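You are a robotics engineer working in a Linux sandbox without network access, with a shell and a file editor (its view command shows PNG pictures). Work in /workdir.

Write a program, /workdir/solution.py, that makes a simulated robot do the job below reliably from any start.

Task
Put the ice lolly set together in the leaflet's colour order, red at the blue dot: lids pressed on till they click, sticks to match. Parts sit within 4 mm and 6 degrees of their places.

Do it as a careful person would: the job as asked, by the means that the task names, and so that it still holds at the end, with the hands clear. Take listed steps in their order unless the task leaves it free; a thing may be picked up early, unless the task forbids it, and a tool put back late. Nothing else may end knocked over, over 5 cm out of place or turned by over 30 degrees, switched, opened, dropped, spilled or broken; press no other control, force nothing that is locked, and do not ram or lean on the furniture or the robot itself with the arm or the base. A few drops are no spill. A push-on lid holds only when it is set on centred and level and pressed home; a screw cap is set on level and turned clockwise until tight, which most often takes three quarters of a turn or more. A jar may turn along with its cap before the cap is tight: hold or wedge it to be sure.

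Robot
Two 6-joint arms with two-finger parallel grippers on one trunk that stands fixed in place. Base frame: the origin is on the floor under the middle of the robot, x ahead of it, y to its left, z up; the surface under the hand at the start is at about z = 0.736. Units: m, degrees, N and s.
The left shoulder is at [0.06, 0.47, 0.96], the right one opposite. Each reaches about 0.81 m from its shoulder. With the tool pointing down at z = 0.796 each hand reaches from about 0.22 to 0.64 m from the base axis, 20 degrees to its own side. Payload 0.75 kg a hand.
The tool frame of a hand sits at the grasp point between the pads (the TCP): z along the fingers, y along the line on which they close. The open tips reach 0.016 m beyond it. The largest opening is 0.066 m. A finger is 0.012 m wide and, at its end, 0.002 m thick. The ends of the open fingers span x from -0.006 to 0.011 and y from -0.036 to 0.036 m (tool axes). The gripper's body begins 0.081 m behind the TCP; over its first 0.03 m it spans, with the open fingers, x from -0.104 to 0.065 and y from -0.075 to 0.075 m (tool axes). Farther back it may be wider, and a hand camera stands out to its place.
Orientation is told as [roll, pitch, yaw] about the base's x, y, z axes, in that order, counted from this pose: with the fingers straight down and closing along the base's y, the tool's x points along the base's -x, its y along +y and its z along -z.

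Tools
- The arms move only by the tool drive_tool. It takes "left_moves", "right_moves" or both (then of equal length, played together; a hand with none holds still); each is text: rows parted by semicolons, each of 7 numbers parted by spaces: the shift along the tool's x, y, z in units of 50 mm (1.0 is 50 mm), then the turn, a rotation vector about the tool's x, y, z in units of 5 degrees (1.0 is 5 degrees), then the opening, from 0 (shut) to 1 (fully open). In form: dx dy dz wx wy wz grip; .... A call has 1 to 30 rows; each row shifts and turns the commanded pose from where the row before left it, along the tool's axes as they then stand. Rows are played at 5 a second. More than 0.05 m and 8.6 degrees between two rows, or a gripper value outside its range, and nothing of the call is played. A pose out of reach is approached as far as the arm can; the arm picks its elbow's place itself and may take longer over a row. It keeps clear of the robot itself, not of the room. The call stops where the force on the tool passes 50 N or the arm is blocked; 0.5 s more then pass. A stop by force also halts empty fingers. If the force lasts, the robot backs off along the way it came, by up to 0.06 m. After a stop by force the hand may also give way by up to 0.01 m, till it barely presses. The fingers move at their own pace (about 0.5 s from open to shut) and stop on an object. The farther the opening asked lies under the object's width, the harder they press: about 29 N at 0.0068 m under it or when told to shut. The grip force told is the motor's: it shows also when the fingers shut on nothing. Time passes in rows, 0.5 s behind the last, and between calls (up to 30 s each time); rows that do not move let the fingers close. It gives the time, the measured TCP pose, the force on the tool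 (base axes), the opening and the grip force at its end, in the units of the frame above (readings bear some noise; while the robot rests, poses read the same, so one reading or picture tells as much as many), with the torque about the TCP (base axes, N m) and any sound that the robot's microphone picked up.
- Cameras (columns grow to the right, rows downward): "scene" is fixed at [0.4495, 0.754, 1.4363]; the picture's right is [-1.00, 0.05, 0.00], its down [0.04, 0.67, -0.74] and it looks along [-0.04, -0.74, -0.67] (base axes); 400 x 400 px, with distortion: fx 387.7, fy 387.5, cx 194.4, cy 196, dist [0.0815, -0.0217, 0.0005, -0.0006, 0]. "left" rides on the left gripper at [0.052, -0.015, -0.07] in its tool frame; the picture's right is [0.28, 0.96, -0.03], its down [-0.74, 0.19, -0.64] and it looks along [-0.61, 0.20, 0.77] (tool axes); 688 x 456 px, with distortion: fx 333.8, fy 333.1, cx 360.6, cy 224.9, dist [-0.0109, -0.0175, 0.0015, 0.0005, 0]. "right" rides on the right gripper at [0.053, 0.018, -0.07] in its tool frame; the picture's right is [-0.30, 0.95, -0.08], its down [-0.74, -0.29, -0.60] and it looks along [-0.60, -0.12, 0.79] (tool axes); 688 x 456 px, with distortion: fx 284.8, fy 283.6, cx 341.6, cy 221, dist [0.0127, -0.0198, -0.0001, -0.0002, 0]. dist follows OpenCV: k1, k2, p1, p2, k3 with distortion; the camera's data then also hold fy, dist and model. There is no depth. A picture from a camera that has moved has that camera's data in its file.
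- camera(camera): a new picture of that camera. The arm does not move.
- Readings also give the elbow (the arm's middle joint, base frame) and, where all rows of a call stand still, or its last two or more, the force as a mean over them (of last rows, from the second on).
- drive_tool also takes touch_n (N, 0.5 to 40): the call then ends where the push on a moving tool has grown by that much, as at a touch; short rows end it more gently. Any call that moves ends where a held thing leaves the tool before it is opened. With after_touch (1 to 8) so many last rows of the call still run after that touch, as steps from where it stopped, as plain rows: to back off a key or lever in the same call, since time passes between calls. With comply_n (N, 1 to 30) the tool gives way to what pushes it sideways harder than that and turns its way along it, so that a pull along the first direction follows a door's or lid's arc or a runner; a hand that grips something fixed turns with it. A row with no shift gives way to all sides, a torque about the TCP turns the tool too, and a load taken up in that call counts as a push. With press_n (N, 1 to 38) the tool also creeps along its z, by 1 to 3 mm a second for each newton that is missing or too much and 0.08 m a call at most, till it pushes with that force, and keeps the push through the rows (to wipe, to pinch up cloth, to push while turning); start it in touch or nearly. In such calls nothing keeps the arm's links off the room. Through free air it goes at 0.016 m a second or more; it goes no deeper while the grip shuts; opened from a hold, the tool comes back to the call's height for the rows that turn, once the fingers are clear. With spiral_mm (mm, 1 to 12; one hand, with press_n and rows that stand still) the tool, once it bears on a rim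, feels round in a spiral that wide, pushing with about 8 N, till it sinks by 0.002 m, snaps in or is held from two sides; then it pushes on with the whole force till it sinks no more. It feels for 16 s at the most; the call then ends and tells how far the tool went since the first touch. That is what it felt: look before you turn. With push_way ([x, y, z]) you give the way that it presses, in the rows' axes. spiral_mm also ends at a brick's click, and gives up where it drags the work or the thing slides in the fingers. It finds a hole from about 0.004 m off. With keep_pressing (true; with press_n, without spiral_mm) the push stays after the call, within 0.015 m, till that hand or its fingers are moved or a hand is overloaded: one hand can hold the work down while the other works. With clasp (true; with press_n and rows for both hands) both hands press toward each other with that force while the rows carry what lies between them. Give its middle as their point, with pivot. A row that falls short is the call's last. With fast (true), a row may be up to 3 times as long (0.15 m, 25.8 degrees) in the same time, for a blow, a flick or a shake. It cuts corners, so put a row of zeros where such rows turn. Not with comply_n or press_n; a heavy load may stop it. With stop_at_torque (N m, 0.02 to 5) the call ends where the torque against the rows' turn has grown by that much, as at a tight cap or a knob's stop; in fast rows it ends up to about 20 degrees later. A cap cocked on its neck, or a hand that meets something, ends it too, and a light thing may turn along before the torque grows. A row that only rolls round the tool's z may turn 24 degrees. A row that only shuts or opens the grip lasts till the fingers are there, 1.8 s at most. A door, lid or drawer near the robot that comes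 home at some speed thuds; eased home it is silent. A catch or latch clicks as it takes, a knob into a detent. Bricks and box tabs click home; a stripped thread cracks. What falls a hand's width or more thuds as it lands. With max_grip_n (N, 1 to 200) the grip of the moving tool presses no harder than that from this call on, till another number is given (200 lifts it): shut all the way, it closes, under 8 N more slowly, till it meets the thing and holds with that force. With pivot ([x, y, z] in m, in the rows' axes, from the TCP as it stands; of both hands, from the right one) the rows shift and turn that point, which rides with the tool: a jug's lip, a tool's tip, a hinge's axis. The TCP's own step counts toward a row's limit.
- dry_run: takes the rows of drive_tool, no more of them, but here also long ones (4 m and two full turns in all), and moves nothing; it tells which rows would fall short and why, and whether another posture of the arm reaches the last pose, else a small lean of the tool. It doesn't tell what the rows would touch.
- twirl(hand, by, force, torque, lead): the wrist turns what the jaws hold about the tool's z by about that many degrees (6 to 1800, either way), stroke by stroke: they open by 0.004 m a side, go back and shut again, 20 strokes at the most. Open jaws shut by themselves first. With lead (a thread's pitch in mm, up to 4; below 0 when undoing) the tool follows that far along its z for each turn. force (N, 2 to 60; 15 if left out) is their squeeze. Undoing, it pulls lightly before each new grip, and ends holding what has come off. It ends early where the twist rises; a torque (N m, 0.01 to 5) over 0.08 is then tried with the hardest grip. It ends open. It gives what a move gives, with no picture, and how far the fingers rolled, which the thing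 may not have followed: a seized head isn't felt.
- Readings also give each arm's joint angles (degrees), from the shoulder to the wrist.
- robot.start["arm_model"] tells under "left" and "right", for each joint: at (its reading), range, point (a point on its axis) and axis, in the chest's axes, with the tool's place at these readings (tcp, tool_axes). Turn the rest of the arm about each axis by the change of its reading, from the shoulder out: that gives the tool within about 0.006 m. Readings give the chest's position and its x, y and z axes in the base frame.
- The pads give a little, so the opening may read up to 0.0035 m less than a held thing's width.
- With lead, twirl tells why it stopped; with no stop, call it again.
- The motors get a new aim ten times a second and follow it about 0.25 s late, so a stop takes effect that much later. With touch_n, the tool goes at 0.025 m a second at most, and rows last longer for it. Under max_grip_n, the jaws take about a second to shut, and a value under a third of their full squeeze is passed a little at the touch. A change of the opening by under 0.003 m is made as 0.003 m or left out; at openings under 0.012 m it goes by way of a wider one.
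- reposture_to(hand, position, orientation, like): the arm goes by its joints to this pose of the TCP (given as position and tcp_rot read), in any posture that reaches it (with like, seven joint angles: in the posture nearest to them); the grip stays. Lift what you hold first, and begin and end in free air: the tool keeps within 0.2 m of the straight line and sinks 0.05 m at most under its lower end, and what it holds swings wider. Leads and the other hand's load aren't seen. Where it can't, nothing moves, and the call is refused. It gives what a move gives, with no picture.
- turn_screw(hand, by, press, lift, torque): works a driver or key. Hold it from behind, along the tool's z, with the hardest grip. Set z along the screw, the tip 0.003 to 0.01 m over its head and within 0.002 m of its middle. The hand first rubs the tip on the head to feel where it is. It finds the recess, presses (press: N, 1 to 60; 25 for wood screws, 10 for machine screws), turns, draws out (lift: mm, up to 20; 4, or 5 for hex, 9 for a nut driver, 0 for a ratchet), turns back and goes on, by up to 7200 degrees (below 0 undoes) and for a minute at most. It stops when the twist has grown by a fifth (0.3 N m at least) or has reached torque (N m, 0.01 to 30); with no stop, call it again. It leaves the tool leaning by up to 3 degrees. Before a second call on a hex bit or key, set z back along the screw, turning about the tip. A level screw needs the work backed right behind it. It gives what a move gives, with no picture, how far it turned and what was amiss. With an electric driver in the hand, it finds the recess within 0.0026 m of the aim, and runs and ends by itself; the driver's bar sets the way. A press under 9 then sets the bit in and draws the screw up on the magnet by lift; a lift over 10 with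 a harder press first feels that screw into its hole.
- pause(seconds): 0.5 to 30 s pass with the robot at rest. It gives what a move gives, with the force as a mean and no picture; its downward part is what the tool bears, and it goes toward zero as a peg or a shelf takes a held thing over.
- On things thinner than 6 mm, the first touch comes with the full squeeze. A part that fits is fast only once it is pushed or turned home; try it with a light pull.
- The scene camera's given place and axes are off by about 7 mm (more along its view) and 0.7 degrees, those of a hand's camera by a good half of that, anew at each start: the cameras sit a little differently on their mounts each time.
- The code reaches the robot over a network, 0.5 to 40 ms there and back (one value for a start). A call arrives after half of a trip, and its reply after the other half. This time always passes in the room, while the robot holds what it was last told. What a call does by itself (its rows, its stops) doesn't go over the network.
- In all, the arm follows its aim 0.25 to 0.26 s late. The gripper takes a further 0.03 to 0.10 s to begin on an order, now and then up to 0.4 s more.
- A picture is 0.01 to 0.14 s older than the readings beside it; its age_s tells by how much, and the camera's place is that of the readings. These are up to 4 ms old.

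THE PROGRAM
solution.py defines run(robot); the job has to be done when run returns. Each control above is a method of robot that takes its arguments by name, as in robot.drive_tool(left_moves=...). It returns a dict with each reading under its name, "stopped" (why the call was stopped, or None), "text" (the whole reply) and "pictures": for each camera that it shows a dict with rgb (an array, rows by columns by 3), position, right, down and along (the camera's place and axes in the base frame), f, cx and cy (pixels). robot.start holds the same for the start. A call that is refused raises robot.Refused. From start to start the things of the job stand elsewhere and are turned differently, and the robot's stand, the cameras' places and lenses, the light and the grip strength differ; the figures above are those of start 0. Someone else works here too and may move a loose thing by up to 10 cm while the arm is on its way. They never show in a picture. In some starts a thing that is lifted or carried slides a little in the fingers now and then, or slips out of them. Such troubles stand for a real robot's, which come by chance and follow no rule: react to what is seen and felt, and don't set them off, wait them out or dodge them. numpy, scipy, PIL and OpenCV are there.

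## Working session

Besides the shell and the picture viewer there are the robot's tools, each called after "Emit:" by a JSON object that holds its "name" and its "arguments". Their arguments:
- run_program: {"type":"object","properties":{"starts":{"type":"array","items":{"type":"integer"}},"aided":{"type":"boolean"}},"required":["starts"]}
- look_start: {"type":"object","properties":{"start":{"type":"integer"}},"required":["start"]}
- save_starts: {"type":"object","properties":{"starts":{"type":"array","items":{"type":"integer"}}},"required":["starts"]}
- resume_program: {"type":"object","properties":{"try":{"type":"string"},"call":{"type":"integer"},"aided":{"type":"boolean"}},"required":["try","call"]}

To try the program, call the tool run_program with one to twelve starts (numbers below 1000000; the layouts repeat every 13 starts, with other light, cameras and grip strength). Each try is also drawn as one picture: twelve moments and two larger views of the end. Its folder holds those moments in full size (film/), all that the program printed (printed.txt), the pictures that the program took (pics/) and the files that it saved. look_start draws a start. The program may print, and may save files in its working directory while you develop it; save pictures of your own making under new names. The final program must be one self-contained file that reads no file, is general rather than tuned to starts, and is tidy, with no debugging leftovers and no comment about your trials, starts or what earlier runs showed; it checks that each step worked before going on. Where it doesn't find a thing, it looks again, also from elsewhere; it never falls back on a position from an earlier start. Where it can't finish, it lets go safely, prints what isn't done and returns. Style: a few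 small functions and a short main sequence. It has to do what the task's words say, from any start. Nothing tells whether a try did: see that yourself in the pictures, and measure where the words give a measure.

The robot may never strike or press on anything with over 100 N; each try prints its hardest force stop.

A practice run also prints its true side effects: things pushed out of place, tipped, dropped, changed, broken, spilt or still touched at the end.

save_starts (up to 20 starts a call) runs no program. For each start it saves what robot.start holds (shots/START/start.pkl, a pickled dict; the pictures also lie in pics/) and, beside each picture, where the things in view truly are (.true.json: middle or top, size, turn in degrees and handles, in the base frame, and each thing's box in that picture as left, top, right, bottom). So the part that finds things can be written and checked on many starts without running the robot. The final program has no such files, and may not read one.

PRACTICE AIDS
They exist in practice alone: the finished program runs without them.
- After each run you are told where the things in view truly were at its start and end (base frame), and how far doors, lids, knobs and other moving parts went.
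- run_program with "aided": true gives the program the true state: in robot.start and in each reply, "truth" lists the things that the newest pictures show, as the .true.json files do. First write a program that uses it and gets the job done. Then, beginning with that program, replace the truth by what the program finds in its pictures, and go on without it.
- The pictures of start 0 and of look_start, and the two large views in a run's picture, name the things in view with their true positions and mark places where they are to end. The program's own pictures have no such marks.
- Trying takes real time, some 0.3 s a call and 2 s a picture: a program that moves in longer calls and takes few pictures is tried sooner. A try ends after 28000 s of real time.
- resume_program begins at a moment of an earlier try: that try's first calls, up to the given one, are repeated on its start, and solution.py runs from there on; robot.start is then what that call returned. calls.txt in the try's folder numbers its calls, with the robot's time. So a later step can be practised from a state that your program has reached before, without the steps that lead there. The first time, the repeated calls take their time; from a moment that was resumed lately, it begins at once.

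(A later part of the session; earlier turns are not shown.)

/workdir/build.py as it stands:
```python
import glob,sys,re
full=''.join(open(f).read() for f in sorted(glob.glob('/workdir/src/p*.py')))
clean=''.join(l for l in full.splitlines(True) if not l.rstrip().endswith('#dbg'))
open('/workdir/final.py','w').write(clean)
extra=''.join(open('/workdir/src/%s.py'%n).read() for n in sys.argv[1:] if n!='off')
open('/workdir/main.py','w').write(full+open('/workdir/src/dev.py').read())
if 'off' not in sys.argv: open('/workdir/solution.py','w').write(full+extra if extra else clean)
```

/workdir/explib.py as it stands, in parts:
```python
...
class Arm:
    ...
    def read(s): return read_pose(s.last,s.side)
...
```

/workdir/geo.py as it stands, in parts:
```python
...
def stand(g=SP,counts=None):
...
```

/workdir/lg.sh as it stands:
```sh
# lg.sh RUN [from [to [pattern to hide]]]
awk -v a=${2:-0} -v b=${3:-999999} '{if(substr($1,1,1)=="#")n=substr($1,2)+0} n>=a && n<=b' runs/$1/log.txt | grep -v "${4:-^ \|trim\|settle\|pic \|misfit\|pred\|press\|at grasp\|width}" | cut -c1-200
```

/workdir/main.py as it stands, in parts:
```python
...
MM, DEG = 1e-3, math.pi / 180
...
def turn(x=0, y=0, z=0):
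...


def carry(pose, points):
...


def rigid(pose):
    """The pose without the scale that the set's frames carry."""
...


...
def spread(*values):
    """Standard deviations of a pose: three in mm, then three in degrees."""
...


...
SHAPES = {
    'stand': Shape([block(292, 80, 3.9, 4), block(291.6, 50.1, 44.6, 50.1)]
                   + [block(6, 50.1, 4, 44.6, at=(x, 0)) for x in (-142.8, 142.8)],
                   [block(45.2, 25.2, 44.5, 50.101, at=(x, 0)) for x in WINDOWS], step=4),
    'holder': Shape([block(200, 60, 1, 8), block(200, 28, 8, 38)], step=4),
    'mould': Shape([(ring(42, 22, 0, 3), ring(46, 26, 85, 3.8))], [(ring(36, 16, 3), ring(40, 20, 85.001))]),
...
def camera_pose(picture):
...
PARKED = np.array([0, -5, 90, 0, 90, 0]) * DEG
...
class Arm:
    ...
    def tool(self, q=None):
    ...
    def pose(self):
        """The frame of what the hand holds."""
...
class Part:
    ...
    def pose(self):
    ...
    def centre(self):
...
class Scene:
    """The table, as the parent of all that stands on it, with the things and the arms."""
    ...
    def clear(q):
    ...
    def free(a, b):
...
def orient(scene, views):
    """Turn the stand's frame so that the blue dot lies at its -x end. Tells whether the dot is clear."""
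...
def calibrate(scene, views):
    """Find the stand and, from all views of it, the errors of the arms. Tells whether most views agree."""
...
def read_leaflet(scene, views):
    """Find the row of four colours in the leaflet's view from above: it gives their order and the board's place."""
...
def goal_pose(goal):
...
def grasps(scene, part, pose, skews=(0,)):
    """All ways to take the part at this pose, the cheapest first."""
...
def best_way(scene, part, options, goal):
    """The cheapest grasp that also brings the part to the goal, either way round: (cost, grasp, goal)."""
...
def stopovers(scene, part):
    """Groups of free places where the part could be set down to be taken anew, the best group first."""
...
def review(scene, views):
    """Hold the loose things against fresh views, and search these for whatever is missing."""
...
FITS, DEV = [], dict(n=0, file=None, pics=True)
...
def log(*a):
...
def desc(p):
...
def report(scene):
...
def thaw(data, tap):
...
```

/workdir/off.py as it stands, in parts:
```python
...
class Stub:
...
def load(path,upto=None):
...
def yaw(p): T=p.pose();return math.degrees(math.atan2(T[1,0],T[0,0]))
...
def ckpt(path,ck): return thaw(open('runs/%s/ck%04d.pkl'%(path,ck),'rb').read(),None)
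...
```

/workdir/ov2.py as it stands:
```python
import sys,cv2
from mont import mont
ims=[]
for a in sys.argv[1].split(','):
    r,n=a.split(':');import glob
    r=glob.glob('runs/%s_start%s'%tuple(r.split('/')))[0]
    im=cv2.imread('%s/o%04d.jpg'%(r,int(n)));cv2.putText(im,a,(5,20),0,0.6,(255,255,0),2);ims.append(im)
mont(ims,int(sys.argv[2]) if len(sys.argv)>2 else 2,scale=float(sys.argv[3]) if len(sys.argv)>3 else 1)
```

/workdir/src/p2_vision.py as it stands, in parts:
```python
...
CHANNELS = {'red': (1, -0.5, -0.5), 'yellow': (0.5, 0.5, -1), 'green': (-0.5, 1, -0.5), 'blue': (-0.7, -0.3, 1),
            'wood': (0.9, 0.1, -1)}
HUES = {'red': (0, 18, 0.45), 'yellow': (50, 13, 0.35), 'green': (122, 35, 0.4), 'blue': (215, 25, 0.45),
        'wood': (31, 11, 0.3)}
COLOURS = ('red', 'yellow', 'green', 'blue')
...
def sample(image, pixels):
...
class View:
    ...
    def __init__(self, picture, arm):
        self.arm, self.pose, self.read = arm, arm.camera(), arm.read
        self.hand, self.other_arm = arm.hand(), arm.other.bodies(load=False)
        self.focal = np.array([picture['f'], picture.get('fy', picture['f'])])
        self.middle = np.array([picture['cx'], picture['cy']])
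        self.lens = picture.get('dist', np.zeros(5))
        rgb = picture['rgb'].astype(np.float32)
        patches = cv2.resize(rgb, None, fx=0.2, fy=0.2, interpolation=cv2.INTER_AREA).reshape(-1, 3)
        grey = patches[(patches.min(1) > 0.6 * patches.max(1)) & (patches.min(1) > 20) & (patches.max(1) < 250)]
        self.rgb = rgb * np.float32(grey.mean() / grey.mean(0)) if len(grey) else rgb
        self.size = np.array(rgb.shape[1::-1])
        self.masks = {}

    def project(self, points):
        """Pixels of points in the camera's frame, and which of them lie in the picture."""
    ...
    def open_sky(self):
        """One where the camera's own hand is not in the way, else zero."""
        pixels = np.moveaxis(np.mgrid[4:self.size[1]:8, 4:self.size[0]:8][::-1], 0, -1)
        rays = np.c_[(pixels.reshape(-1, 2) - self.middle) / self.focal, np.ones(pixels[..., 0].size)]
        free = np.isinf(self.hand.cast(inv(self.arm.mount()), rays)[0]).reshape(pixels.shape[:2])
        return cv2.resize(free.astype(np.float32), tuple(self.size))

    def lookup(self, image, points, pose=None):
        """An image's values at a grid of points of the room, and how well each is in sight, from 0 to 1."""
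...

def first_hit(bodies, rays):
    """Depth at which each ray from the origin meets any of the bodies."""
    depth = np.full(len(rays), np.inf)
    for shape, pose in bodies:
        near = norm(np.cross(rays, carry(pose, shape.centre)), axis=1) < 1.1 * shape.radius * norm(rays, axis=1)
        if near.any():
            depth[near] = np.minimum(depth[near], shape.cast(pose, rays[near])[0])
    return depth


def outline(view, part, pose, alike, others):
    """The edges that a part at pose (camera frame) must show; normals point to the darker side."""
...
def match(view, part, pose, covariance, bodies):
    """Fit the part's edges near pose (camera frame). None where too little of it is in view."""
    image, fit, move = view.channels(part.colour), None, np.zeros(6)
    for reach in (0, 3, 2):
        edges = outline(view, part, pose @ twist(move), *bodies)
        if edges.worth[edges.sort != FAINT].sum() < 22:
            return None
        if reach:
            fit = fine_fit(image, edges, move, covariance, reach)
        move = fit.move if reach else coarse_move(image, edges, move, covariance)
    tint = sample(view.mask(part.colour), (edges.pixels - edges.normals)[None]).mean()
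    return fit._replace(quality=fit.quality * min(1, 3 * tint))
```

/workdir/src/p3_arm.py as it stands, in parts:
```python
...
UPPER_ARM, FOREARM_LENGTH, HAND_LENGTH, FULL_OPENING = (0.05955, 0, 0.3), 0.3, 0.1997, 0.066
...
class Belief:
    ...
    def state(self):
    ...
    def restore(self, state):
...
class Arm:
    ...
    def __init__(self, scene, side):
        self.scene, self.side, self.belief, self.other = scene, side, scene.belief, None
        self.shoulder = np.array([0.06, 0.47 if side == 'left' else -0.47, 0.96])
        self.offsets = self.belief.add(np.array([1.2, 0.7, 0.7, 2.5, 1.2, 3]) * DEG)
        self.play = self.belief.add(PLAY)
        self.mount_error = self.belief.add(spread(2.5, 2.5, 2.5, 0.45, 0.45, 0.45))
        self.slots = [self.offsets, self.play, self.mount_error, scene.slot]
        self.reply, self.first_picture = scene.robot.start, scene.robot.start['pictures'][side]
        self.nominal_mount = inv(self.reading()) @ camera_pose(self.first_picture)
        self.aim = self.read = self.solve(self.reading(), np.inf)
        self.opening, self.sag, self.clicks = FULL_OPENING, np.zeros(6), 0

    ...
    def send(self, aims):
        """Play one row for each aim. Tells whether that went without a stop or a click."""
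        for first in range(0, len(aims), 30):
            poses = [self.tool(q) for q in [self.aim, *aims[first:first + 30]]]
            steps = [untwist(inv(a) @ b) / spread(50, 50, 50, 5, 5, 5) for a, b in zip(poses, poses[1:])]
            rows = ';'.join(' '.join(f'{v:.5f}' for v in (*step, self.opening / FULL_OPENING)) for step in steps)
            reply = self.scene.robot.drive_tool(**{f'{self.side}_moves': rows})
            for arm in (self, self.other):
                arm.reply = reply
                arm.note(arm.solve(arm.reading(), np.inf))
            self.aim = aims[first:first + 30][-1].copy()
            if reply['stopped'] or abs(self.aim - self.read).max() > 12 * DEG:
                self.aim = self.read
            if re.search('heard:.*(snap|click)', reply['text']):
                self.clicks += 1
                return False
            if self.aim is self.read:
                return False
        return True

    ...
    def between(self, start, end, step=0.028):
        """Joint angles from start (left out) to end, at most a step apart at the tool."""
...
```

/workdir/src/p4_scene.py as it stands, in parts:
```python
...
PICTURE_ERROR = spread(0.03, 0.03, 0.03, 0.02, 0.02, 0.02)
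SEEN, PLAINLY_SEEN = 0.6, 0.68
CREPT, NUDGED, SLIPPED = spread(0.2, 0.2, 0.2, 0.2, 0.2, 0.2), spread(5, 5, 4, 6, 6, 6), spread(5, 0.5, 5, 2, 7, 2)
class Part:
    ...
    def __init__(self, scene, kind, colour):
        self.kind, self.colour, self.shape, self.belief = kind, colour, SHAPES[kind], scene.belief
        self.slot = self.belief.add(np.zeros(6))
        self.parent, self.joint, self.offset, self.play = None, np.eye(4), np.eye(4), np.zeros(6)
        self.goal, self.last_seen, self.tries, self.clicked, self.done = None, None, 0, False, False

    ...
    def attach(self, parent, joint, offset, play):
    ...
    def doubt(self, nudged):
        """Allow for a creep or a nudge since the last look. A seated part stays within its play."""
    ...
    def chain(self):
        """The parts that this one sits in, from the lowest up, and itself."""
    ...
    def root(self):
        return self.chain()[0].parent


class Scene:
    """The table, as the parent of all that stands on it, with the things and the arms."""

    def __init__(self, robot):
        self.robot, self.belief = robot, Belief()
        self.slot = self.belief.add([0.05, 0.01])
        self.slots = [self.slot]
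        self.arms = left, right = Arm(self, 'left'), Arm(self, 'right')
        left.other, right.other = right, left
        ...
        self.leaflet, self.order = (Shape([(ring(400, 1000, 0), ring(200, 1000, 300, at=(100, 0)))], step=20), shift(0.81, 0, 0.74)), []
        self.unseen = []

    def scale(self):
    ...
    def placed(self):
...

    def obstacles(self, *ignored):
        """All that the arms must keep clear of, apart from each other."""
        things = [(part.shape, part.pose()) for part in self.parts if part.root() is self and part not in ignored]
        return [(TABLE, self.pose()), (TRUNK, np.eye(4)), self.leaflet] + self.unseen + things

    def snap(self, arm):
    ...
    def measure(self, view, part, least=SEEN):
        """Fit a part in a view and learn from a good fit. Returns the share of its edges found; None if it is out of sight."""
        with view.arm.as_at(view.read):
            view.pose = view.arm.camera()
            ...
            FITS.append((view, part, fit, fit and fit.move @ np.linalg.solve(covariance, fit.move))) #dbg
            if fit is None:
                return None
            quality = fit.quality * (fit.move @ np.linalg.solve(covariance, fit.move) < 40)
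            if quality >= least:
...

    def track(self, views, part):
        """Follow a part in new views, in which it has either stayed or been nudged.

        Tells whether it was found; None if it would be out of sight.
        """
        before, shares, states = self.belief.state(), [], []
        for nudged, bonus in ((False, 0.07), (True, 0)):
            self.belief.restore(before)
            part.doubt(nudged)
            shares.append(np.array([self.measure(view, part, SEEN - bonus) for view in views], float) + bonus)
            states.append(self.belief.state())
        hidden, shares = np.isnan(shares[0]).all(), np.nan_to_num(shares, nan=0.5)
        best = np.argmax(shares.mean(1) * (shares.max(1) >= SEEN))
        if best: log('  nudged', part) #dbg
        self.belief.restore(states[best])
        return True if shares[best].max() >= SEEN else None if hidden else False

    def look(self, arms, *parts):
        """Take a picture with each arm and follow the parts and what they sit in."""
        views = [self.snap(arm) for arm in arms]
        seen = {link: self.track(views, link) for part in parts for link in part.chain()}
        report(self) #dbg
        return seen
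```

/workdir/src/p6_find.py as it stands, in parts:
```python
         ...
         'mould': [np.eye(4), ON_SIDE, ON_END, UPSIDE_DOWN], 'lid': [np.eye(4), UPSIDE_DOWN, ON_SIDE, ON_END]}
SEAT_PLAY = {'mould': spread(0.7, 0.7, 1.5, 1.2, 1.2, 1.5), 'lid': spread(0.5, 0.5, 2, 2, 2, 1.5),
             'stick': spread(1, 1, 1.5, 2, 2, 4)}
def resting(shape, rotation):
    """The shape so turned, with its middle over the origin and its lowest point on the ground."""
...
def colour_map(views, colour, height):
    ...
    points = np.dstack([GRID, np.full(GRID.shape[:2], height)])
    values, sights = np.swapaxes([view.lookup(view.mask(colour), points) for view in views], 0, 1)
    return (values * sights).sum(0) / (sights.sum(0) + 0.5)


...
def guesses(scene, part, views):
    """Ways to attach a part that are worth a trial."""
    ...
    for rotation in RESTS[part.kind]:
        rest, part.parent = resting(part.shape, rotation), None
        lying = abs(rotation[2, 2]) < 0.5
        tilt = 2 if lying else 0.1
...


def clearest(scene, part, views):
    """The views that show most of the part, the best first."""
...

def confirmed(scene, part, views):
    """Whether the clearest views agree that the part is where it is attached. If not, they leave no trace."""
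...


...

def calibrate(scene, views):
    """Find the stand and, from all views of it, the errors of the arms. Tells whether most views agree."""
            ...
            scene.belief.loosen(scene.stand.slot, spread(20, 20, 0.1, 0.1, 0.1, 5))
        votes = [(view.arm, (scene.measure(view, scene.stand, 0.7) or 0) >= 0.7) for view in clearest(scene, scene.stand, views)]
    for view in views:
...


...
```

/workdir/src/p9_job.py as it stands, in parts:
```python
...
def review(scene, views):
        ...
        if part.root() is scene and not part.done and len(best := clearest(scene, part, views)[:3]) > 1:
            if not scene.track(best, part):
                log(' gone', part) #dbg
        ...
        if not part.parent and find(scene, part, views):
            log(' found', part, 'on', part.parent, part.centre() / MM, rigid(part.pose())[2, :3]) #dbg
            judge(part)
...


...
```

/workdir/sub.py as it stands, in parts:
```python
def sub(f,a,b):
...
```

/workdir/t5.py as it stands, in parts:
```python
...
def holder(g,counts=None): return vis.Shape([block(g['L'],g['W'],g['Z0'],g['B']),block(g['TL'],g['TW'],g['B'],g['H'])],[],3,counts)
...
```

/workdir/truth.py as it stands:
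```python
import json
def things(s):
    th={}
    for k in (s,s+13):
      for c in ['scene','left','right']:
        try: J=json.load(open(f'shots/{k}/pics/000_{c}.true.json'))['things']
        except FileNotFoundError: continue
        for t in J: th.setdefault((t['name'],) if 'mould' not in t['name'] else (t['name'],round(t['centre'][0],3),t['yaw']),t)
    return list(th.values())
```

```bash
cd /workdir && cat runs/017_start129/pics/005_left.json; cat > mk129.py <<'E'
from off import *
import json
start=pickle.load(open('shots/129/start.pkl','rb'));scene=Scene(Stub(start));log=[];r=dict(start,pictures={})
for f in sorted(glob.glob('runs/017_start129/pics/*.json')):
    n=int(os.path.basename(f)[:3]);side=f.split('_')[-1][:-5]
    if n==0: continue
    p=json.load(open(f));a=scene.arms[side=='right'];T=camera_pose(p)@inv(a.nominal_mount)
    for s,T in ((side,T),(a.other.side,a.other.tool(PARKED))):
        r=dict(r);r[s+'_position']=T[:3,3];r[s+'_tcp_rot']=Rotation.from_matrix((T@turn(y=-math.pi))[:3,:3]).as_euler('xyz',degrees=True);r[s+'_width']=0.0005
    log+=[('drive_tool',{},r),('camera',dict(camera=side),dict(pictures={side:dict(p,rgb=None)}))]
pickle.dump(dict(start=start,log=log),open('runs/017_start129/log.pkl','wb'))
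E
python3 mk129.py; cat > t18.py <<'E'
from off import *
import resource
mem=lambda:resource.getrusage(0).ru_maxrss//1024
print(mem())
scene,views=load(sys.argv[1],int(sys.argv[2]));print(mem())
print(calibrate(scene,views),mem())
print([(f[0].n,f[0].arm.side[0],f[2] and round(float(f[2].quality),2),f[2] and round(float(f[3]))) for f in FITS])
print(orient(scene,views),read_leaflet(scene,views),mem())
DEV['file']=sys.stdout;t=time.time()
review(scene,views);print(mem(),time.time()-t)
E
python3 t18.py 017_start129 44;python3 t18.py 017_start129 88
```

```text
{"position": [0.218, -0.0423, 1.0206], "right": [-0.3416, 0.9398, 0.0059], "down": [0.5367, 0.19, 0.8221], "along": [0.7715, 0.284, -0.5693], "f": 248.0, "cx": 348.3, "cy": 228.6, "fy": 247.4, "dist": [-0.0307, 0.0123, -0.0001, 0.001, 0], "model": "radial", "age_s": 0.106}83
173
False 332
[(26, 'r', 0.9, 4), (2, 'l', 0.92, 1), (20, 'l', 0.93, 2), (28, 'r', 0.87, 3), (8, 'l', 0.9, 2), (26, 'r', 0.9, 1), (2, 'l', 0.91, 0), (24, 'r', 0.93, 2), (28, 'r', 0.87, 0), (8, 'l', 0.9, 0), (14, 'l', 0.82, 4), (4, 'l', 0.82, 5), (20, 'l', 0.92, 1), (30, 'r', 0.9, 1), (6, 'l', 0.85, 5), (40, 'r', 0.94, 7), (18, 'l', 0.96, 2), (26, 'r', 0.9, 0), (2, 'l', 0.91, 0), (14, 'l', 0.82, 0), (24, 'r', 0.93, 0), (28, 'r', 0.87, 2), (8, 'l', 0.9, 1), (4, 'l', 0.81, 3), (40, 'r', 0.96, 3), (20, 'l', 0.92, 6), (30, 'r', 0.9, 1), (6, 'l', 0.85, 3)]
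False True 444
#0  found wood holder on table [570.70 115.18 757.44] [ 0.00 -0.00  1.00]
#0  found white mould on table [441.12 214.04 779.89] [0.00 0.00 1.00]
#0  found white mould on table [507.40 196.54 779.98] [ 0.00 -0.00  1.00]
#0  found white mould on table [615.59 434.45 779.70] [-0.00 -0.00  1.00]
#0  found white mould on table [509.65 329.98 779.34] [ 0.00 -0.00  1.00]
#0  found red lid on table [ 534.46 -142.91  745.29] [0.00 0.00 1.00]
#0  found yellow lid on table [554.90 -76.68 745.34] [-0.00 -0.00  1.00]
#0  found green lid on table [ 498.78 -239.11  745.24] [0.00 0.00 1.00]
#0  found blue lid on table [ 391.82 -204.41  745.17] [ 0.00 -0.00  1.00]
#0  found red stick on wood holder [572.82  89.46 797.47] [-0.00  0.04  1.00]
#0  found yellow stick on wood holder [573.01  39.42 797.30] [-0.00  0.04  1.00]
#0  found green stick on wood holder [571.82 188.95 797.21] [-0.00  0.03  1.00]
#0  found blue stick on wood holder [568.79 139.09 797.51] [ 0.00 -0.03  1.00]
470 6.045483589172363
83
255
True 567
[(2, 'l', 0.92, 1), (26, 'r', 0.9, 2), (24, 'r', 0.93, 2), (8, 'l', 0.9, 1), (20, 'l', 0.92, 2), (26, 'r', 0.9, 0), (2, 'l', 0.91, 0), (24, 'r', 0.93, 0), (70, 'r', 0.84, 1), (8, 'l', 0.9, 1), (48, 'l', 0.87, 2), (14, 'l', 0.81, 4), (72, 'r', 0.86, 2), (50, 'l', 0.81, 5), (4, 'l', 0.82, 2), (28, 'r', 0.87, 3), (74, 'r', 0.88, 3), (20, 'l', 0.91, 2), (68, 'r', 0.86, 1), (46, 'l', 0.92, 1), (30, 'r', 0.9, 3), (6, 'l', 0.85, 4), (52, 'l', 0.82, 6), (40, 'r', 0.95, 7), (18, 'l', 0.96, 3), (26, 'r', 0.9, 0), (2, 'l', 0.91, 0), (14, 'l', 0.82, 0), (24, 'r', 0.93, 0), (70, 'r', 0.84, 2), (28, 'r', 0.87, 2), (68, 'r', 0.86, 1), (8, 'l', 0.9, 1), (48, 'l', 0.87, 1), (46, 'l', 0.92, 1), (74, 'r', 0.88, 2), (4, 'l', 0.82, 3), (40, 'r', 0.96, 4), (20, 'l', 0.93, 6), (50, 'l',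 0.81, 3), (30, 'r', 0.9, 2), (6, 'l', 0.85, 3), (52, 'l', 0.82, 6), (72, 'r', 0.86, 1), (64, 'l', 0.94, 6)]
True True 799
#0  found wood holder on table [570.01 114.25 758.12] [0.00 0.00 1.00]
#0  found white mould on table [441.55 212.41 780.48] [0.00 0.00 1.00]
#0  found white mould on table [507.04 196.41 780.07] [ 0.00 -0.00  1.00]
#0  found white mould on table [613.85 434.30 779.56] [ 0.00 -0.00  1.00]
#0  found white mould on table [508.20 330.26 779.41] [0.00 0.00 1.00]
#0  found red lid on table [ 534.24 -141.73  745.37] [-0.00  0.00  1.00]
#0  found yellow lid on table [555.50 -76.57 745.37] [-0.00 -0.00  1.00]
#0  found green lid on table [ 498.56 -238.91  745.24] [0.00 0.00 1.00]
#0  found blue lid on table [ 391.18 -204.05  744.87] [ 0.00 -0.00  1.00]
#0  found red stick on wood holder [573.04  88.54 796.72] [-0.00  0.03  1.00]
#0  found yellow stick on wood holder [574.30  39.47 795.39] [-0.00  0.04  1.00]
#0  found green stick on wood holder [572.69 189.34 795.43] [-0.01  0.03  1.00]
#0  found blue stick on wood holder [569.01 139.40 796.41] [ 0.00 -0.03  1.00]
859 9.47018027305603
```

```bash
cd /workdir && cat > t19.py <<'E'
from off import *
sc=ckpt('017_start125',793)
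p=sc.sticks['blue'];print(p.centre(),goal_pose(p.goal)[:3,3],yaw(sc.stand),yaw(sc.holder))
a=grasps(sc,p,rigid(p.pose()));b=grasps(sc,p,goal_pose(p.goal))
print('here',sorted({desc(g) for g in a}));print('goal',sorted({desc(g) for g in b}))
for grp in stopovers(sc,p):
    print(len(grp),sum(best_way(sc,p,a,s)[0]<99 for s in grp),sum(best_way(sc,p,b,s)[0]<99 for s in grp))
    for s in grp[:4]:
        if s.depth: print(goal_pose(s)[:3,3],sorted({desc(g) for g in grasps(sc,p,goal_pose(s))}))
for run in sorted(glob.glob('runs/017*')):
    o=[]
    for f in sorted(glob.glob(run+'/ck*')):
        s=thaw(open(f,'rb').read(),None)
        if s.stand.parent and s.holder.parent: o.append([int(f[-8:-4]),*s.stand.centre()[:2]/MM,yaw(s.stand),*s.holder.centre()[:2]/MM,yaw(s.holder)])
    if o:
        o=np.array(o);d=np.diff(o,axis=0);print(run,(o[-1]-o[0])[1:].round(),[(int(o[i+1,0]),d[i,1:].round().tolist()) for i in range(len(d)) if norm(d[i,1:3])>4 or norm(d[i,4:6])>4])
E
python3 t19.py
```

```text
[0.60 0.11 0.81] [ 0.43 -0.02  0.77] -45.96663555725947 86.23178938320616
here ['le+28', 'le+36', 'le+44', 'le+52', 'le+60', 'le+68', 'le-28', 'le-36', 'le-44', 'le-52', 'le-60', 'le-68', 'ls+60', 'ls-60']
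goal ['ls+12', 'ls+20', 'ls+28', 'ls+36', 'ls+44', 'ls-12', 'ls-20', 'ls-28', 're+12', 're+20', 're+28', 're+36', 're+4', 're+44', 're+60', 're+68', 're-28', 're-36', 're-44', 're-60', 're-68', 'rs+12', 'rs+20', 'rs+28', 'rs+36', 'rs+44', 'rs+52', 'rs+60', 'rs-12', 'rs-20', 'rs-28', 'rs-36', 'rs-44', 'rs-52', 'rs-60']
3 2 1
[ 0.59 -0.04  0.76] ['re+44', 're+52', 're+60', 'rs+52', 'rs+60', 'rs+68', 'rs-52', 'rs-60', 'rs-68']
[0.59 0.01 0.76] ['le+52', 'le+60']
[0.60 0.06 0.76] ['le+36', 'le+44', 'le+52', 'le+60', 'le+68', 'le-36', 'le-44', 'le-52', 'le-60']
450 0 0
runs/017_start117 [-11.00   8.00  -0.00  -2.00   1.00  -1.00] [(466, [-2.0, -5.0, 0.0, -0.0, 0.0, 0.0])]
runs/017_start119 [-7.00 -1.00  1.00 -5.00  3.00  1.00] [(402, [-4.0, -0.0, 1.0, 0.0, 0.0, 0.0])]
runs/017_start121 [-5.00 -1.00  1.00 -2.00 -0.00  0.00] []
runs/017_start122 [-3.00  2.00 -0.00 -1.00 -0.00  0.00] [(216, [-2.0, 4.0, 0.0, -0.0, 0.0, 0.0])]
runs/017_start124 [-14.00  12.00   1.00  -2.00  -0.00  -1.00] [(106, [-6.0, 5.0, 0.0, -1.0, 0.0, -0.0]), (221, [-2.0, 4.0, 0.0, -0.0, -0.0, -0.0])]
runs/017_start125 [-6.00  3.00  0.00 -1.00 -1.00  0.00] []
runs/017_start126 [-5.00  5.00  0.00 -0.00  0.00 -0.00] []
runs/017_start127 [-4.00 -2.00 -0.00 -3.00 -4.00 -0.00] [(588, [-0.0, -1.0, -1.0, -2.0, -5.0, -0.0])]
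runs/017_start128 [-21.00  21.00  -1.00  -0.00   1.00  -0.00] [(234, [-3.0, 6.0, -1.0, 0.0, 0.0, 0.0]), (406, [-4.0, 3.0, -0.0, 0.0, -0.0, -0.0]), (580, [-3.0, 6.0, 1.0, 0.0, -0.0, 0.0])]
```

```bash
cd /workdir && sh lg.sh 017_start121 527 580 'trim\|settle' | cut -c1-140; sh lg.sh 017_start125 160 186 'trim\|settle\|pic' | cut -c1-140; for f in runs/01[67]*/log.txt; do awk '/MOVE/{m=$4;n=0} / down /{n++} /SITS white/{printf "%d ",n} END{print ""}' $f; done;  python3 ov2.py 017/121:574,017/121:575,017/121:578,017/121:579 2
```

```text
#527 CHECKPOINT cpu 92 [152.12 171.00] [790.02 356.00]
#527 MOVE white mould ls+52k white stand
#530   pic 530 l mould:0.74/1/201 mould:0.73/0/202
#534   pic 534 l mould:0.58/0/178 mould:0.64/0/200
#536  at grasp [-0.41  0.39 -0.07  0.28  0.09 -0.19]
#537  width 0.0254 0.041993234504976135
#539   pic 539 l mould:- mould:-
#539  in hand [-1.92  1.75  0.74 19.73 -0.23 15.35]
#542  observer at 0.27, cos 0.25
#544   nudged white mould
#544   pic 543 l stand:0.97/0/103 stand:0.97/0/102 mould:- mould:-
#544   pic 544 r stand:0.82/0/318 stand:0.81/0/329 mould:0.70/18/206 mould:0.79/7/211
#544  misfit [-1.08 -0.38 19.02 -0.21 -0.78 -6.70] True
#549   pic 548 l stand:0.97/0/139 stand:0.98/0/135 mould:- mould:-
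#549   pic 549 r stand:0.81/0/306 stand:0.78/3/333 mould:0.84/5/193 mould:0.85/0/193
#549  misfit [-0.22 -3.41  6.83 -0.49  0.19  0.21] True
#553  pre [ 0.69  0.94 -0.00  0.75 -0.38  0.19]
#556   pic 555 l stand:0.97/1/147 stand:0.97/0/148 mould:- mould:-
#556   pic 556 r stand:0.81/0/305 stand:0.79/2/317 mould:0.85/1/185 mould:0.85/0/185
#556  misfit [-0.62  0.08 -1.52  0.71 -0.02  0.30] True
#556  PECK 0 -1.5
#559   pic 558 l stand:0.99/0/149 stand:0.99/0/148 mould:- mould:-
#559   pic 559 r stand:0.83/0/294 stand:0.80/1/309 mould:0.85/0/176 mould:0.85/0/174
#559  misfit [ 0.65  1.90 -2.80  1.39 -0.27  0.48] True
#559  PECK 0 -2.8
#561  down [ 1.02  3.30  2.19  1.32 -0.06  0.25]
#563   pic 562 l stand:0.90/22/175 stand:0.92/1/174 mould:- mould:-
#563   pic 563 r stand:0.69/25/325 stand:0.73/2/296 mould:0.86/5/141 mould:0.90/1/119
#563  misfit [  0.77  -0.57 -42.34   1.20  -0.62  -0.55] True
#565  down [ 0.46  0.04  2.23  1.52 -0.04 -0.16]
#567   pic 566 l stand:0.93/5/173 stand:0.92/0/168 mould:- mould:-
#567   pic 567 r stand:0.68/11/313 stand:0.73/0/304 mould:0.85/5/138 mould:0.88/1/116
#567  misfit [  0.26  -1.06 -42.40   1.63  -0.56  -0.28] True
#569  down [ 2.20 -1.16  2.46  1.35 -1.05 -0.59]
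#571   pic 570 l stand:0.93/4/176 stand:0.93/0/175 mould:- mould:-
#571   pic 571 r stand:0.70/8/299 stand:0.74/1/299 mould:0.86/3/142 mould:0.88/1/119
#571  misfit [  1.34  -0.95 -41.97   1.48  -1.36  -0.52] True
#573  down [ 0.08  0.33  2.76  1.84 -0.68 -0.41]
#575   nudged white mould
#575   pic 574 l stand:0.90/2/172 stand:0.88/0/171 mould:- mould:-
#575   pic 575 r stand:0.74/8/300 stand:0.75/1/300 mould:0.83/2/136 mould:0.90/1/113
#575  misfit [  3.81   1.67 -43.22   3.80  -3.07   0.60] True
#579   pic 578 l stand:0.94/2/194 stand:0.94/0/195 mould:0.80/21/126 mould:0.79/20/126
#579   pic 579 r stand:0.75/1/295 stand:0.78/4/297 mould:0.77/11/168 mould:0.73/11/168
#579  SITS white mould [ 0.41  1.91  2.46  5.51 -0.11 -0.07] False
#579 CHECKPOINT cpu 97 [170.94 192.00] [861.34 387.00]
#162  misfit [ 0.07 -0.01  1.46  1.04 -0.11 -0.75] True
#162  pre [ 0.07 -0.01  1.46  1.04 -0.11 -0.75]
#165  misfit [ 1.46 -0.68 -3.00  0.90 -0.20 -0.73] True
#165  PECK 0 -3.0
#167  down [-2.14  2.11  2.14  0.34  0.29 -0.30]
#169  misfit [ -1.33   0.66 -43.18   0.02   0.40  -0.13] True
#171  down [-2.10  0.14  3.33 -0.18  0.62  0.16]
#173  misfit [ -1.01  -0.07 -43.09  -0.12   0.67   0.13] True
#175  down [-2.21 -0.19  2.84 -0.12  0.91  0.04]
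#177  misfit [ -2.28  -0.37 -43.44  -0.27   1.06   0.07] True
#179  down [-1.36  0.20  1.71 -0.18  1.29  0.39]
#181  misfit [ -0.41  -0.14 -44.51  -0.36   1.09   0.34] True
#185  SITS white mould [-0.38 -0.69  0.08 -0.43  0.46 -1.18] False
#185 CHECKPOINT cpu 39 [74.00 78.00] [281.72 107.00]
#185 MOVE white mould ls+4 white stand
1 1 1 1 
1 1 1 1 
1 1 1 1 
1 1 1 1 
3 1 1 1 
1 1 1 1 
1 1 1 4 
1 1 1 1 
1 1 1 1 
1 4 1 1 
1 1 1 1 
2 1 1 1 
1 1 2 1 
```

View /workdir/tmp/m.png

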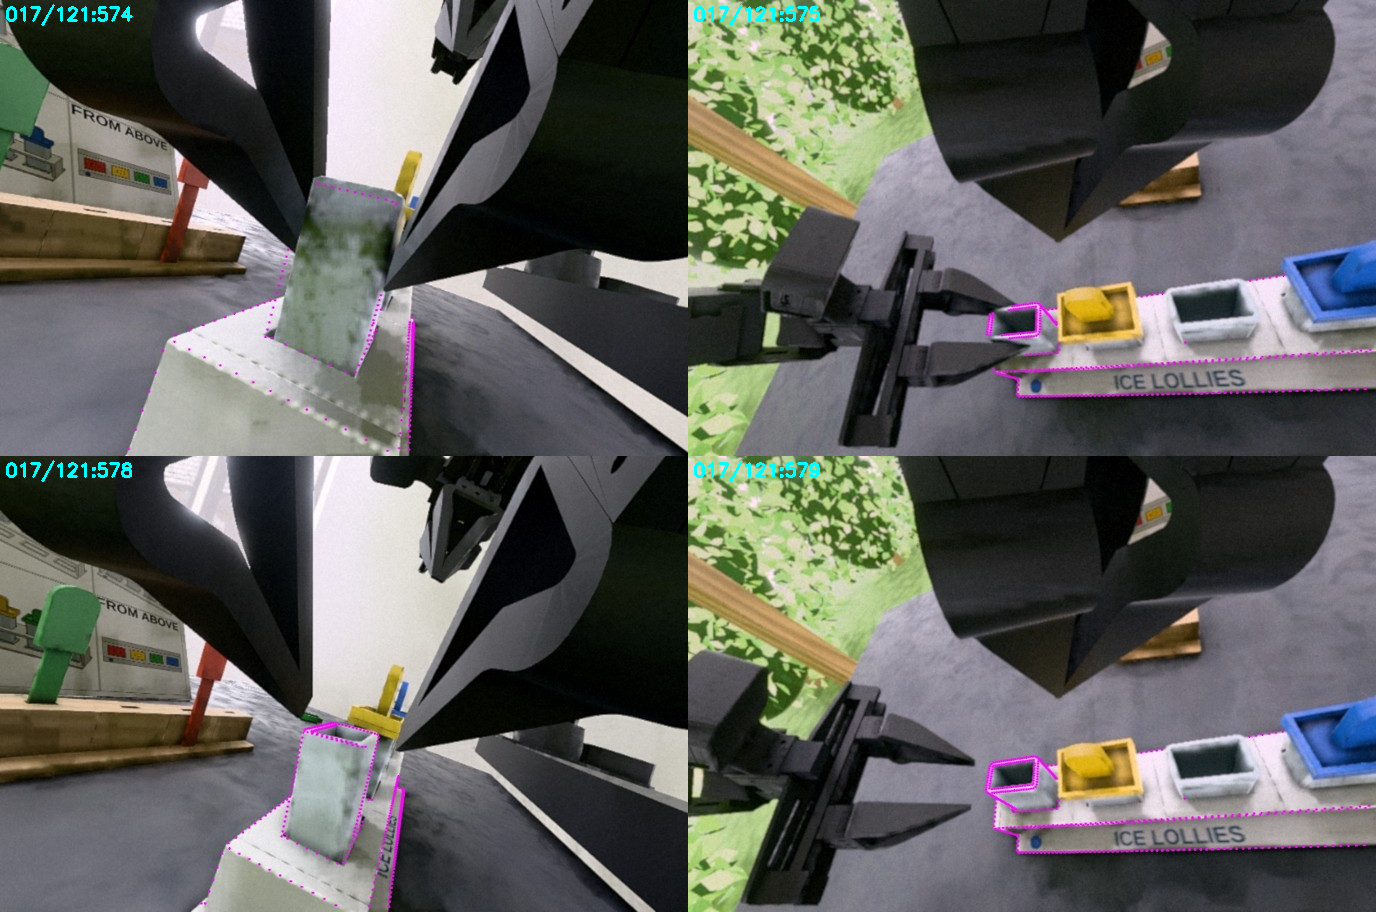

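```bash
cd /workdir && for r in runs/017* runs/016*; do grep -B3 "TROUBLE.*in the fingers" $r/log.txt | grep "pic\|TROU" | sed "s|^|$r |" | cut -c6-220; done; sh lg.sh 017_start128 570 760 '^ \|trim\|settle\|pic \|misfit\|pred\|press\|at grasp\|width\|observer\| pre \|in hand\| down\|TEXT\|PECK'
```

```text
016_start105 #669   pic 668 r stand:0.37/17/101 stand:0.38/0/102 mould:- mould:- lid:0.95/3/176 lid:0.95/0/176 stick:- stick:-
016_start105 #669   pic 669 l stand:0.66/44/193 stand:0.70/0/193 mould:- mould:- lid:0.97/18/238 lid:0.97/7/237 stick:- stick:-
016_start105 #669 TROUBLE the yellow stick is not to be seen in the fingers
016_start110 #546   pic 545 l stand:0.96/1/199 stand:0.97/0/197 mould:- mould:- lid:0.99/7/187 lid:0.99/0/183 stick:- stick:-
016_start110 #546   pic 546 r stand:0.88/2/165 stand:0.88/2/166 mould:- mould:- lid:0.91/0/235 lid:0.91/2/235 stick:- stick:-
016_start110 #546 TROUBLE the red stick is not to be seen in the fingers
016_start110 #651   pic 650 l stand:0.97/1/93 stand:0.97/0/93 mould:- mould:- lid:0.43/9/165 lid:1.00/2/157 stick:- stick:-
016_start110 #651   pic 651 r stand:0.91/0/268 stand:0.91/0/277 mould:- mould:- lid:0.88/90/221 lid:0.93/2/222 stick:- stick:-
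016_start110 #651 TROUBLE the blue stick is not to be seen in the fingers
016_start110 #676   pic 675 l stand:0.96/1/91 stand:0.96/0/91 mould:- mould:- lid:0.43/11/168 lid:0.98/1/158 stick:- stick:-
016_start110 #676   pic 676 r stand:0.77/1/376 stand:0.79/1/375 mould:- mould:- lid:0.90/30/226 lid:0.92/1/228 stick:- stick:-
016_start110 #676 TROUBLE the blue stick is not to be seen in the fingers
016_start110 #717   pic 716 l stand:0.97/6/90 stand:0.95/5/93 mould:- mould:- lid:0.41/3/165 lid:0.99/1/161 stick:- stick:-
016_start110 #717   pic 717 r stand:0.86/20/253 stand:0.79/9/256 mould:- mould:- lid:0.91/33/221 lid:0.95/3/220 stick:- stick:-
016_start110 #717 TROUBLE the blue stick is not to be seen in the fingers
016_start110 #758   pic 757 l stand:0.96/1/117 stand:0.97/1/119 mould:- mould:- lid:0.96/8/145 lid:0.96/0/149 stick:- stick:-
016_start110 #758   pic 758 r stand:0.77/0/327 stand:0.76/6/330 mould:- mould:- lid:0.75/0/218 lid:0.72/5/219 stick:- stick:-
016_start110 #758 TROUBLE the green stick is not to be seen in the fingers
016_start110 #912   pic 911 l stand:0.96/0/113 stand:0.96/0/116 mould:- mould:- lid:0.96/5/149 lid:0.96/0/147 stick:- stick:-
016_start110 #912   pic 912 r stand:0.90/0/311 stand:0.89/1/317 mould:- mould:- lid:0.86/0/199 lid:0.86/0/200 stick:- stick:-
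016_start110 #912 TROUBLE the green stick is not to be seen in the fingers
016_start110 #940   pic 939 l stand:0.97/0/112 stand:0.96/1/121 mould:- mould:- lid:0.96/9/147 lid:0.96/0/146 stick:- stick:-
016_start110 #940   pic 940 r stand:0.88/8/321 stand:0.89/1/321 mould:- mould:- lid:0.49/0/202 lid:0.53/3/202 stick:- stick:-
016_start110 #940 TROUBLE the green stick is not to be seen in the fingers
#570   nudged white stand
#570 TROUBLE the green lid is not where it was
#580 CHECKPOINT cpu 73 [136.25 174.00] [784.06 406.00]
#580 SEARCH green lid 0.12
#590 SEARCH green lid 0.22
#610 SEARCH green lid inf
#646 TROUBLE the green lid was not found
#651 CHECKPOINT cpu 103 [155.29 198.00] [1111.42  453.00]
#651 MOVE yellow stick le+52 yellow lid
#671   nudged yellow stick
#675   nudged yellow stick
#724  SITS yellow stick [-0.28  0.22  0.20  0.08  0.21  3.09] False
#724 CHECKPOINT cpu 112 [177.78 227.00] [1188.73  497.00]
#724 MOVE blue stick le+36 blue lid
#741   nudged blue stick
```

```bash
cd /workdir && cp -r src tmp/src_017 && cat > e1.py <<'E'
from sub import *
# ---- vision
f='p2_vision.py'
sub(f,"""        rgb = picture['rgb'].astype(np.float32)
""","""        rgb = np.ascontiguousarray(picture['rgb'], np.uint8)
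""")
sub(f,"rgb * np.float32(grey.mean() / grey.mean(0)) if","cv2.transform(rgb, np.diag(grey.mean() / grey.mean(0))) if")
between(f,"        return cv2.resize(free.astype","def first_hit",'''        return cv2.resize(np.uint8(free), tuple(self.size))

    def locate(self, points, pose=None):
        """The pixels of a grid of points of the room, and how well each is in sight, from 0 to 1."""
        rays = carry(inv(self.pose if pose is None else pose), points)
        pixels, inside = self.project(rays)
        return pixels, inside * np.minimum(1, 0.38 / norm(rays, axis=2)) ** 3 * sample(self.open_sky, pixels)

    def sight(self, points, pose=None):
        return self.locate(points[None], pose)[1][0]

    def votes(self, colour, points):
        """How much speaks for the colour at a grid of points of the room, and how much could."""
        pixels, sight = self.locate(points)
        return np.array([self.tint(colour, pixels) * sight, sight])

    def channels(self, colour):
        """An image with one channel for a thing's creases and one that is bright within its outline."""
        if colour == 'white':
            return np.float32(cv2.merge([functools.reduce(cv2.min, cv2.split(self.rgb))] * 2))
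        return cv2.transform(np.float32(self.rgb), np.float32([(0.5, 0.5, 0.5), CHANNELS[colour]]))

    def tint(self, colour, pixels):
        """How far the pixels have the colour, from 0 to 1. White counts as far as it outshines what is round it."""
        if colour not in self.masks:
            soft = cv2.GaussianBlur(np.float32(self.rgb), (0, 0), 0.7)
            hue, saturation, value = cv2.split(cv2.cvtColor(soft, cv2.COLOR_RGB2HSV))
            if colour == 'white':
                mask = (saturation < 0.3) * np.clip(value / (cv2.blur(value, (81, 81)) + 5) - 0.6, 0, 1)
            else:
                middle, width, full = HUES[colour]
                strength = np.minimum(2 * saturation / full - 1, saturation * value / 10 - 0.6)
                mask = (abs((hue - middle + 180) % 360 - 180) < width) * np.clip(strength, 0, 1)
            self.masks[colour] = np.uint8(255 * mask)
        return sample(self.masks[colour], pixels) / 255


''')
sub(f,"sample(view.mask(part.colour), (edges.pixels - edges.normals)[None]).mean()","view.tint(part.colour, (edges.pixels - edges.normals)[None]).mean()")
sub(f,"""HUES = {'red': (0, 18, 0.45), 'yellow': (50, 13, 0.35), 'green': (122, 35, 0.4), 'blue': (215, 25, 0.45),
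        'wood': (31, 11, 0.3)}""","""HUES = {'red': (0, 18, 0.45), 'yellow': (50, 13, 0.38), 'green': (122, 35, 0.34), 'blue': (215, 25, 0.5),
        'wood': (31, 11, 0.34)}""")
sub(f,"""        return cv2.resize(free.astype""","") if 0 else 0
# ---- find
f='p6_find.py'
sub(f,"""    values, sights = np.swapaxes([view.lookup(view.mask(colour), points) for view in views], 0, 1)
    return (values * sights).sum(0) / (sights.sum(0) + 0.5)
""","""    ayes, votes = sum(view.votes(colour, points) for view in views)
    return ayes / (votes + 0.5)
""")
between(f,"def confirmed(","def calibrate",'''def agreement(scene, part, views):
    """The share of its edges that the clearest views show of a part where it is attached; zero if they disagree."""
    ayes, noes = [], []
    for view in clearest(scene, part, views)[:5]:
        least = SEEN if ayes else PLAINLY_SEEN
        if len(noes) < 2 and (share := scene.measure(view, part, least)) >= 0:
            (ayes if share >= least else noes).append(share)
    twins = [other for other in scene.placed() if other.kind == part.kind and norm(other.centre() - part.centre()) < 0.015]
    return np.mean(ayes + noes) if len(noes) < 2 and len(ayes) >= 2 + len(noes) and len(twins) == 1 else 0


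def orient(scene, views):
    """Turn the stand's frame so that the blue dot lies at its -x end. Tells whether the dot is clear."""
    dot = np.dstack([*np.mgrid[128:133:2, 29:34:2], np.full((3, 3), 4)]) * MM
    seen = [sum(view.votes('blue', carry(scene.stand.pose(), dot * (end, end, 1)))[0].mean() for view in views) for end in (-1, 1)]
    log(' dot', np.array(seen)) #dbg
    scene.stand.offset = scene.stand.offset @ turn(z=math.pi * np.argmax(seen))
    return max(seen) > 0.5 + 3 * min(seen)


def find(scene, part, views):
    """Search the views for a part, and attach it in the way that fits them best. Tells whether it was found."""
    before, best, found = scene.belief.state(), 0, None
    for guess in guesses(scene, part, views):
        part.attach(*guess)
        if (share := agreement(scene, part, views)) > best + 0.02:
            best, found = share, (guess, scene.belief.state())
        scene.belief.restore(before)
        part.parent = None
        if best > 0.82:
            break
    if found:
        part.attach(*found[0])
        scene.belief.restore(found[1])
    DEV['share'] = best #dbg
    return bool(found)


''')
sub(f,"(scene.measure(view, scene.stand, 0.7) or 0) >= 0.7","scene.measure(view, scene.stand, 0.7) >= 0.7")
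sub(f,"rest, part.parent = resting(part.shape, rotation), None\n        lying = abs(rotation[2, 2]) < 0.5","rest, lying = resting(part.shape, rotation), abs(rotation[2, 2]) < 0.5")
sub(f,"'mould': spread(0.7, 0.7, 1.5, 1.2, 1.2, 1.5)","'mould': spread(0.7, 0.7, 1.5, 2, 2, 1.5)")
# ---- scene
f='p4_scene.py'
sub(f,"SEEN, PLAINLY_SEEN = 0.6, 0.68","DIMLY_SEEN, SEEN, PLAINLY_SEEN = 0.48, 0.6, 0.68")
sub(f,"found; None if it is out of sight.","found; nan if it is out of sight.")
sub(f,"""            if fit is None:
                return None
""","""            if fit is None:
                return np.nan
""")
between(f,"    def track(",None,'''    def track(self, views, part):
        """Follow a part in new views, in which it has either stayed or been nudged.

        Returns the greatest share of its edges that a view shows; nan if it is out of sight.
        """
        before, shares, states = self.belief.state(), [], []
        for nudged, bonus in ((False, 0.07), (True, 0)):
            self.belief.restore(before)
            part.doubt(nudged)
            shares.append([self.measure(view, part, SEEN - bonus) + bonus for view in views])
            states.append(self.belief.state())
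        greatest = np.fmax.reduce(shares, 1, initial=np.nan)
        best = np.argmax(np.nan_to_num(shares, nan=0.5).sum(1) * (greatest >= SEEN))
        if best: log('  nudged', part) #dbg
        self.belief.restore(states[best])
        return greatest[best]

    def look(self, arms, *parts):
        """Take a picture with each arm and follow the parts, what they sit in and their lids."""
        views = [self.snap(arm) for arm in arms]
        seen = {link: self.track(views, link) for part in parts for link in (part.lid() or part).chain()}
        report(self) #dbg
        return seen
''')
sub(f,"""        self.kind, self.colour, self.shape, self.belief = kind, colour, SHAPES[kind], scene.belief
""","""        self.scene, self.kind, self.colour, self.shape, self.belief = scene, kind, colour, SHAPES[kind], scene.belief
""")
sub(f,"""        return self.chain()[0].parent
""","""        return self.chain()[0].parent

    def lid(self):
        return next((lid for lid in self.scene.lids.values() if lid.parent is self), None)
""")
sub(f,'''    def obstacles(self, *ignored):
        """All that the arms must keep clear of, apart from each other."""
        things = [(part.shape, part.pose()) for part in self.parts if part.root() is self and part not in ignored]
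''','''    def obstacles(self, ignored=None):
        """All that the arms must keep clear of, apart from each other; the table comes first."""
        things = [(part.shape, part.pose()) for part in self.parts if part.root() is self and ignored not in part.chain()]
''')
sub(f,"        self.unseen = []\n","        self.unseen, self.clicks = [], 0\n")
f='p3_arm.py'
sub(f,"self.opening, self.sag, self.clicks = FULL_OPENING, np.zeros(6), 0","self.opening, self.sag = FULL_OPENING, np.zeros(6)")
sub(f,"self.clicks += 1","self.scene.clicks += 1")
f='p9_job.py'
sub(f,"            if not scene.track(best, part):","            if scene.track(best, part) < SEEN:")
sub(f,"rigid(part.pose())[2, :3]) #dbg","rigid(part.pose())[2, :3], '%.2f' % DEV['share']) #dbg")
E
python3 e1.py && cat > t18.py <<'E'
from off import *
import resource
mem=lambda:resource.getrusage(0).ru_maxrss//1024
for run in sys.argv[1:]:
    run,_,upto=run.partition(':')
    upto=int(upto) if upto else int([l for l in open('runs/%s/log.txt'%run) if 'explore' in l][0].split()[0][1:])
    scene,views=load(run,upto);t=time.time();DEV['file']=io.StringIO()
    print(run,calibrate(scene,views),read_leaflet(scene,views),DEV['file'].getvalue()[3:].strip(),end=' ')
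    for p in scene.parts[1:]:
        ok=find(scene,p,views);FITS.clear()
        print(('%.0f'%(100*DEV['share'])+('' if rigid(p.pose())[2,2]>.9 else '!LYING')) if ok else 'MISS(%s)'%p,end=' ')
    print('| %d MB %.0f s'%(mem(),time.time()-t),flush=True)
E
python3 t18.py 017_start129:44 017_start129:88 $(cd runs; ls -d 016* 017* | grep -v 129)
```

```text
017_start129 True True dot [0.00 1.01] 80 87 91 83 76 99 97 99 95 79 95 99 99 | 203 MB 27 s
017_start129 True True dot [0.00 2.00] 76 93 86 91 85 98 93 99 94 96 99 97 97 | 291 MB 15 s
016_start105 True True dot [0.00 1.74] 85 85 86 88 88 97 96 94 96 95 92 100 99 | 291 MB 10 s
016_start107 True True dot [1.97 0.00] 85 85 82 86 89 99 96 94 90 85 81 99 93 | 291 MB 22 sTraceback (most recent call last):
  File "/workdir/t18.py", line 7, in <module>
    scene,views=load(run,upto);t=time.time();DEV['file']=io.StringIO()
                ~~~~^^^^^^^^^^
  File "/workdir/off.py", line 18, in load
    L=getlog(path);scene=Scene(Stub(L['start']));views=[]
  File "/workdir/off.py", line 11, in getlog
    L=pickle.load(open(path+'/log.pkl','rb'));files=sorted(glob.glob(path+'/pics/*.png'),key=lambda f:int(os.path.basename(f).split('_')[0]));cams=[r for n,k,r in L['log'] if n=='camera']
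                  ~~~~^^^^^^^^^^^^^^^^^^^^^^
FileNotFoundError: [Errno 2] No such file or directory: 'runs/016_start109/log.pkl'
```

```bash
cd /workdir && python3 t18.py $(cd runs; ls -d 016*110 017* | grep -v 129)
```

```text
016_start110 True True dot [0.00 2.51] 84 86 92 86 90 95 94 94 96 98 96 94 100 | 209 MB 9 s
017_start117 True True dot [0.00 2.39] 93 87 87 84 80 98 94 98 92 87 79 97 94 | 217 MB 28 s
017_start119 True True dot [0.00 2.28] 89 84 88 84 84 97 96 96 95 99 97 98 99 | 243 MB 11 s
017_start121 True True dot [0.00 2.46] 81 83 86 81 81 95 97 95 93 89 92 99 98 | 248 MB 31 s
017_start122 True True dot [2.75 0.00] 79 83 85 87 80 97 92 96 96 94 80 99 92 | 256 MB 30 s
017_start124 True True dot [0.00 2.25] 87 84 85 84 80 95 97 93 95 91 95 99 97 | 256 MB 18 s
017_start125 True True dot [0.00 1.05] 77 89 83 87 77 96 78 92 99 97 96 98 99 | 259 MB 27 s
017_start126 True True dot [2.39 0.00] 80 87 84 81 77 96 88 91 95 94 97 99 98 | 259 MB 28 s
017_start127 True True dot [0.00 2.94] 86 87 82 89 88 91 93 97 93 87 95 94 96 | 262 MB 10 s
017_start128 True True dot [0.00 1.91] 83 89 74 74 70 91 90 98 95 96 86 97 95 | 262 MB 35 s
```

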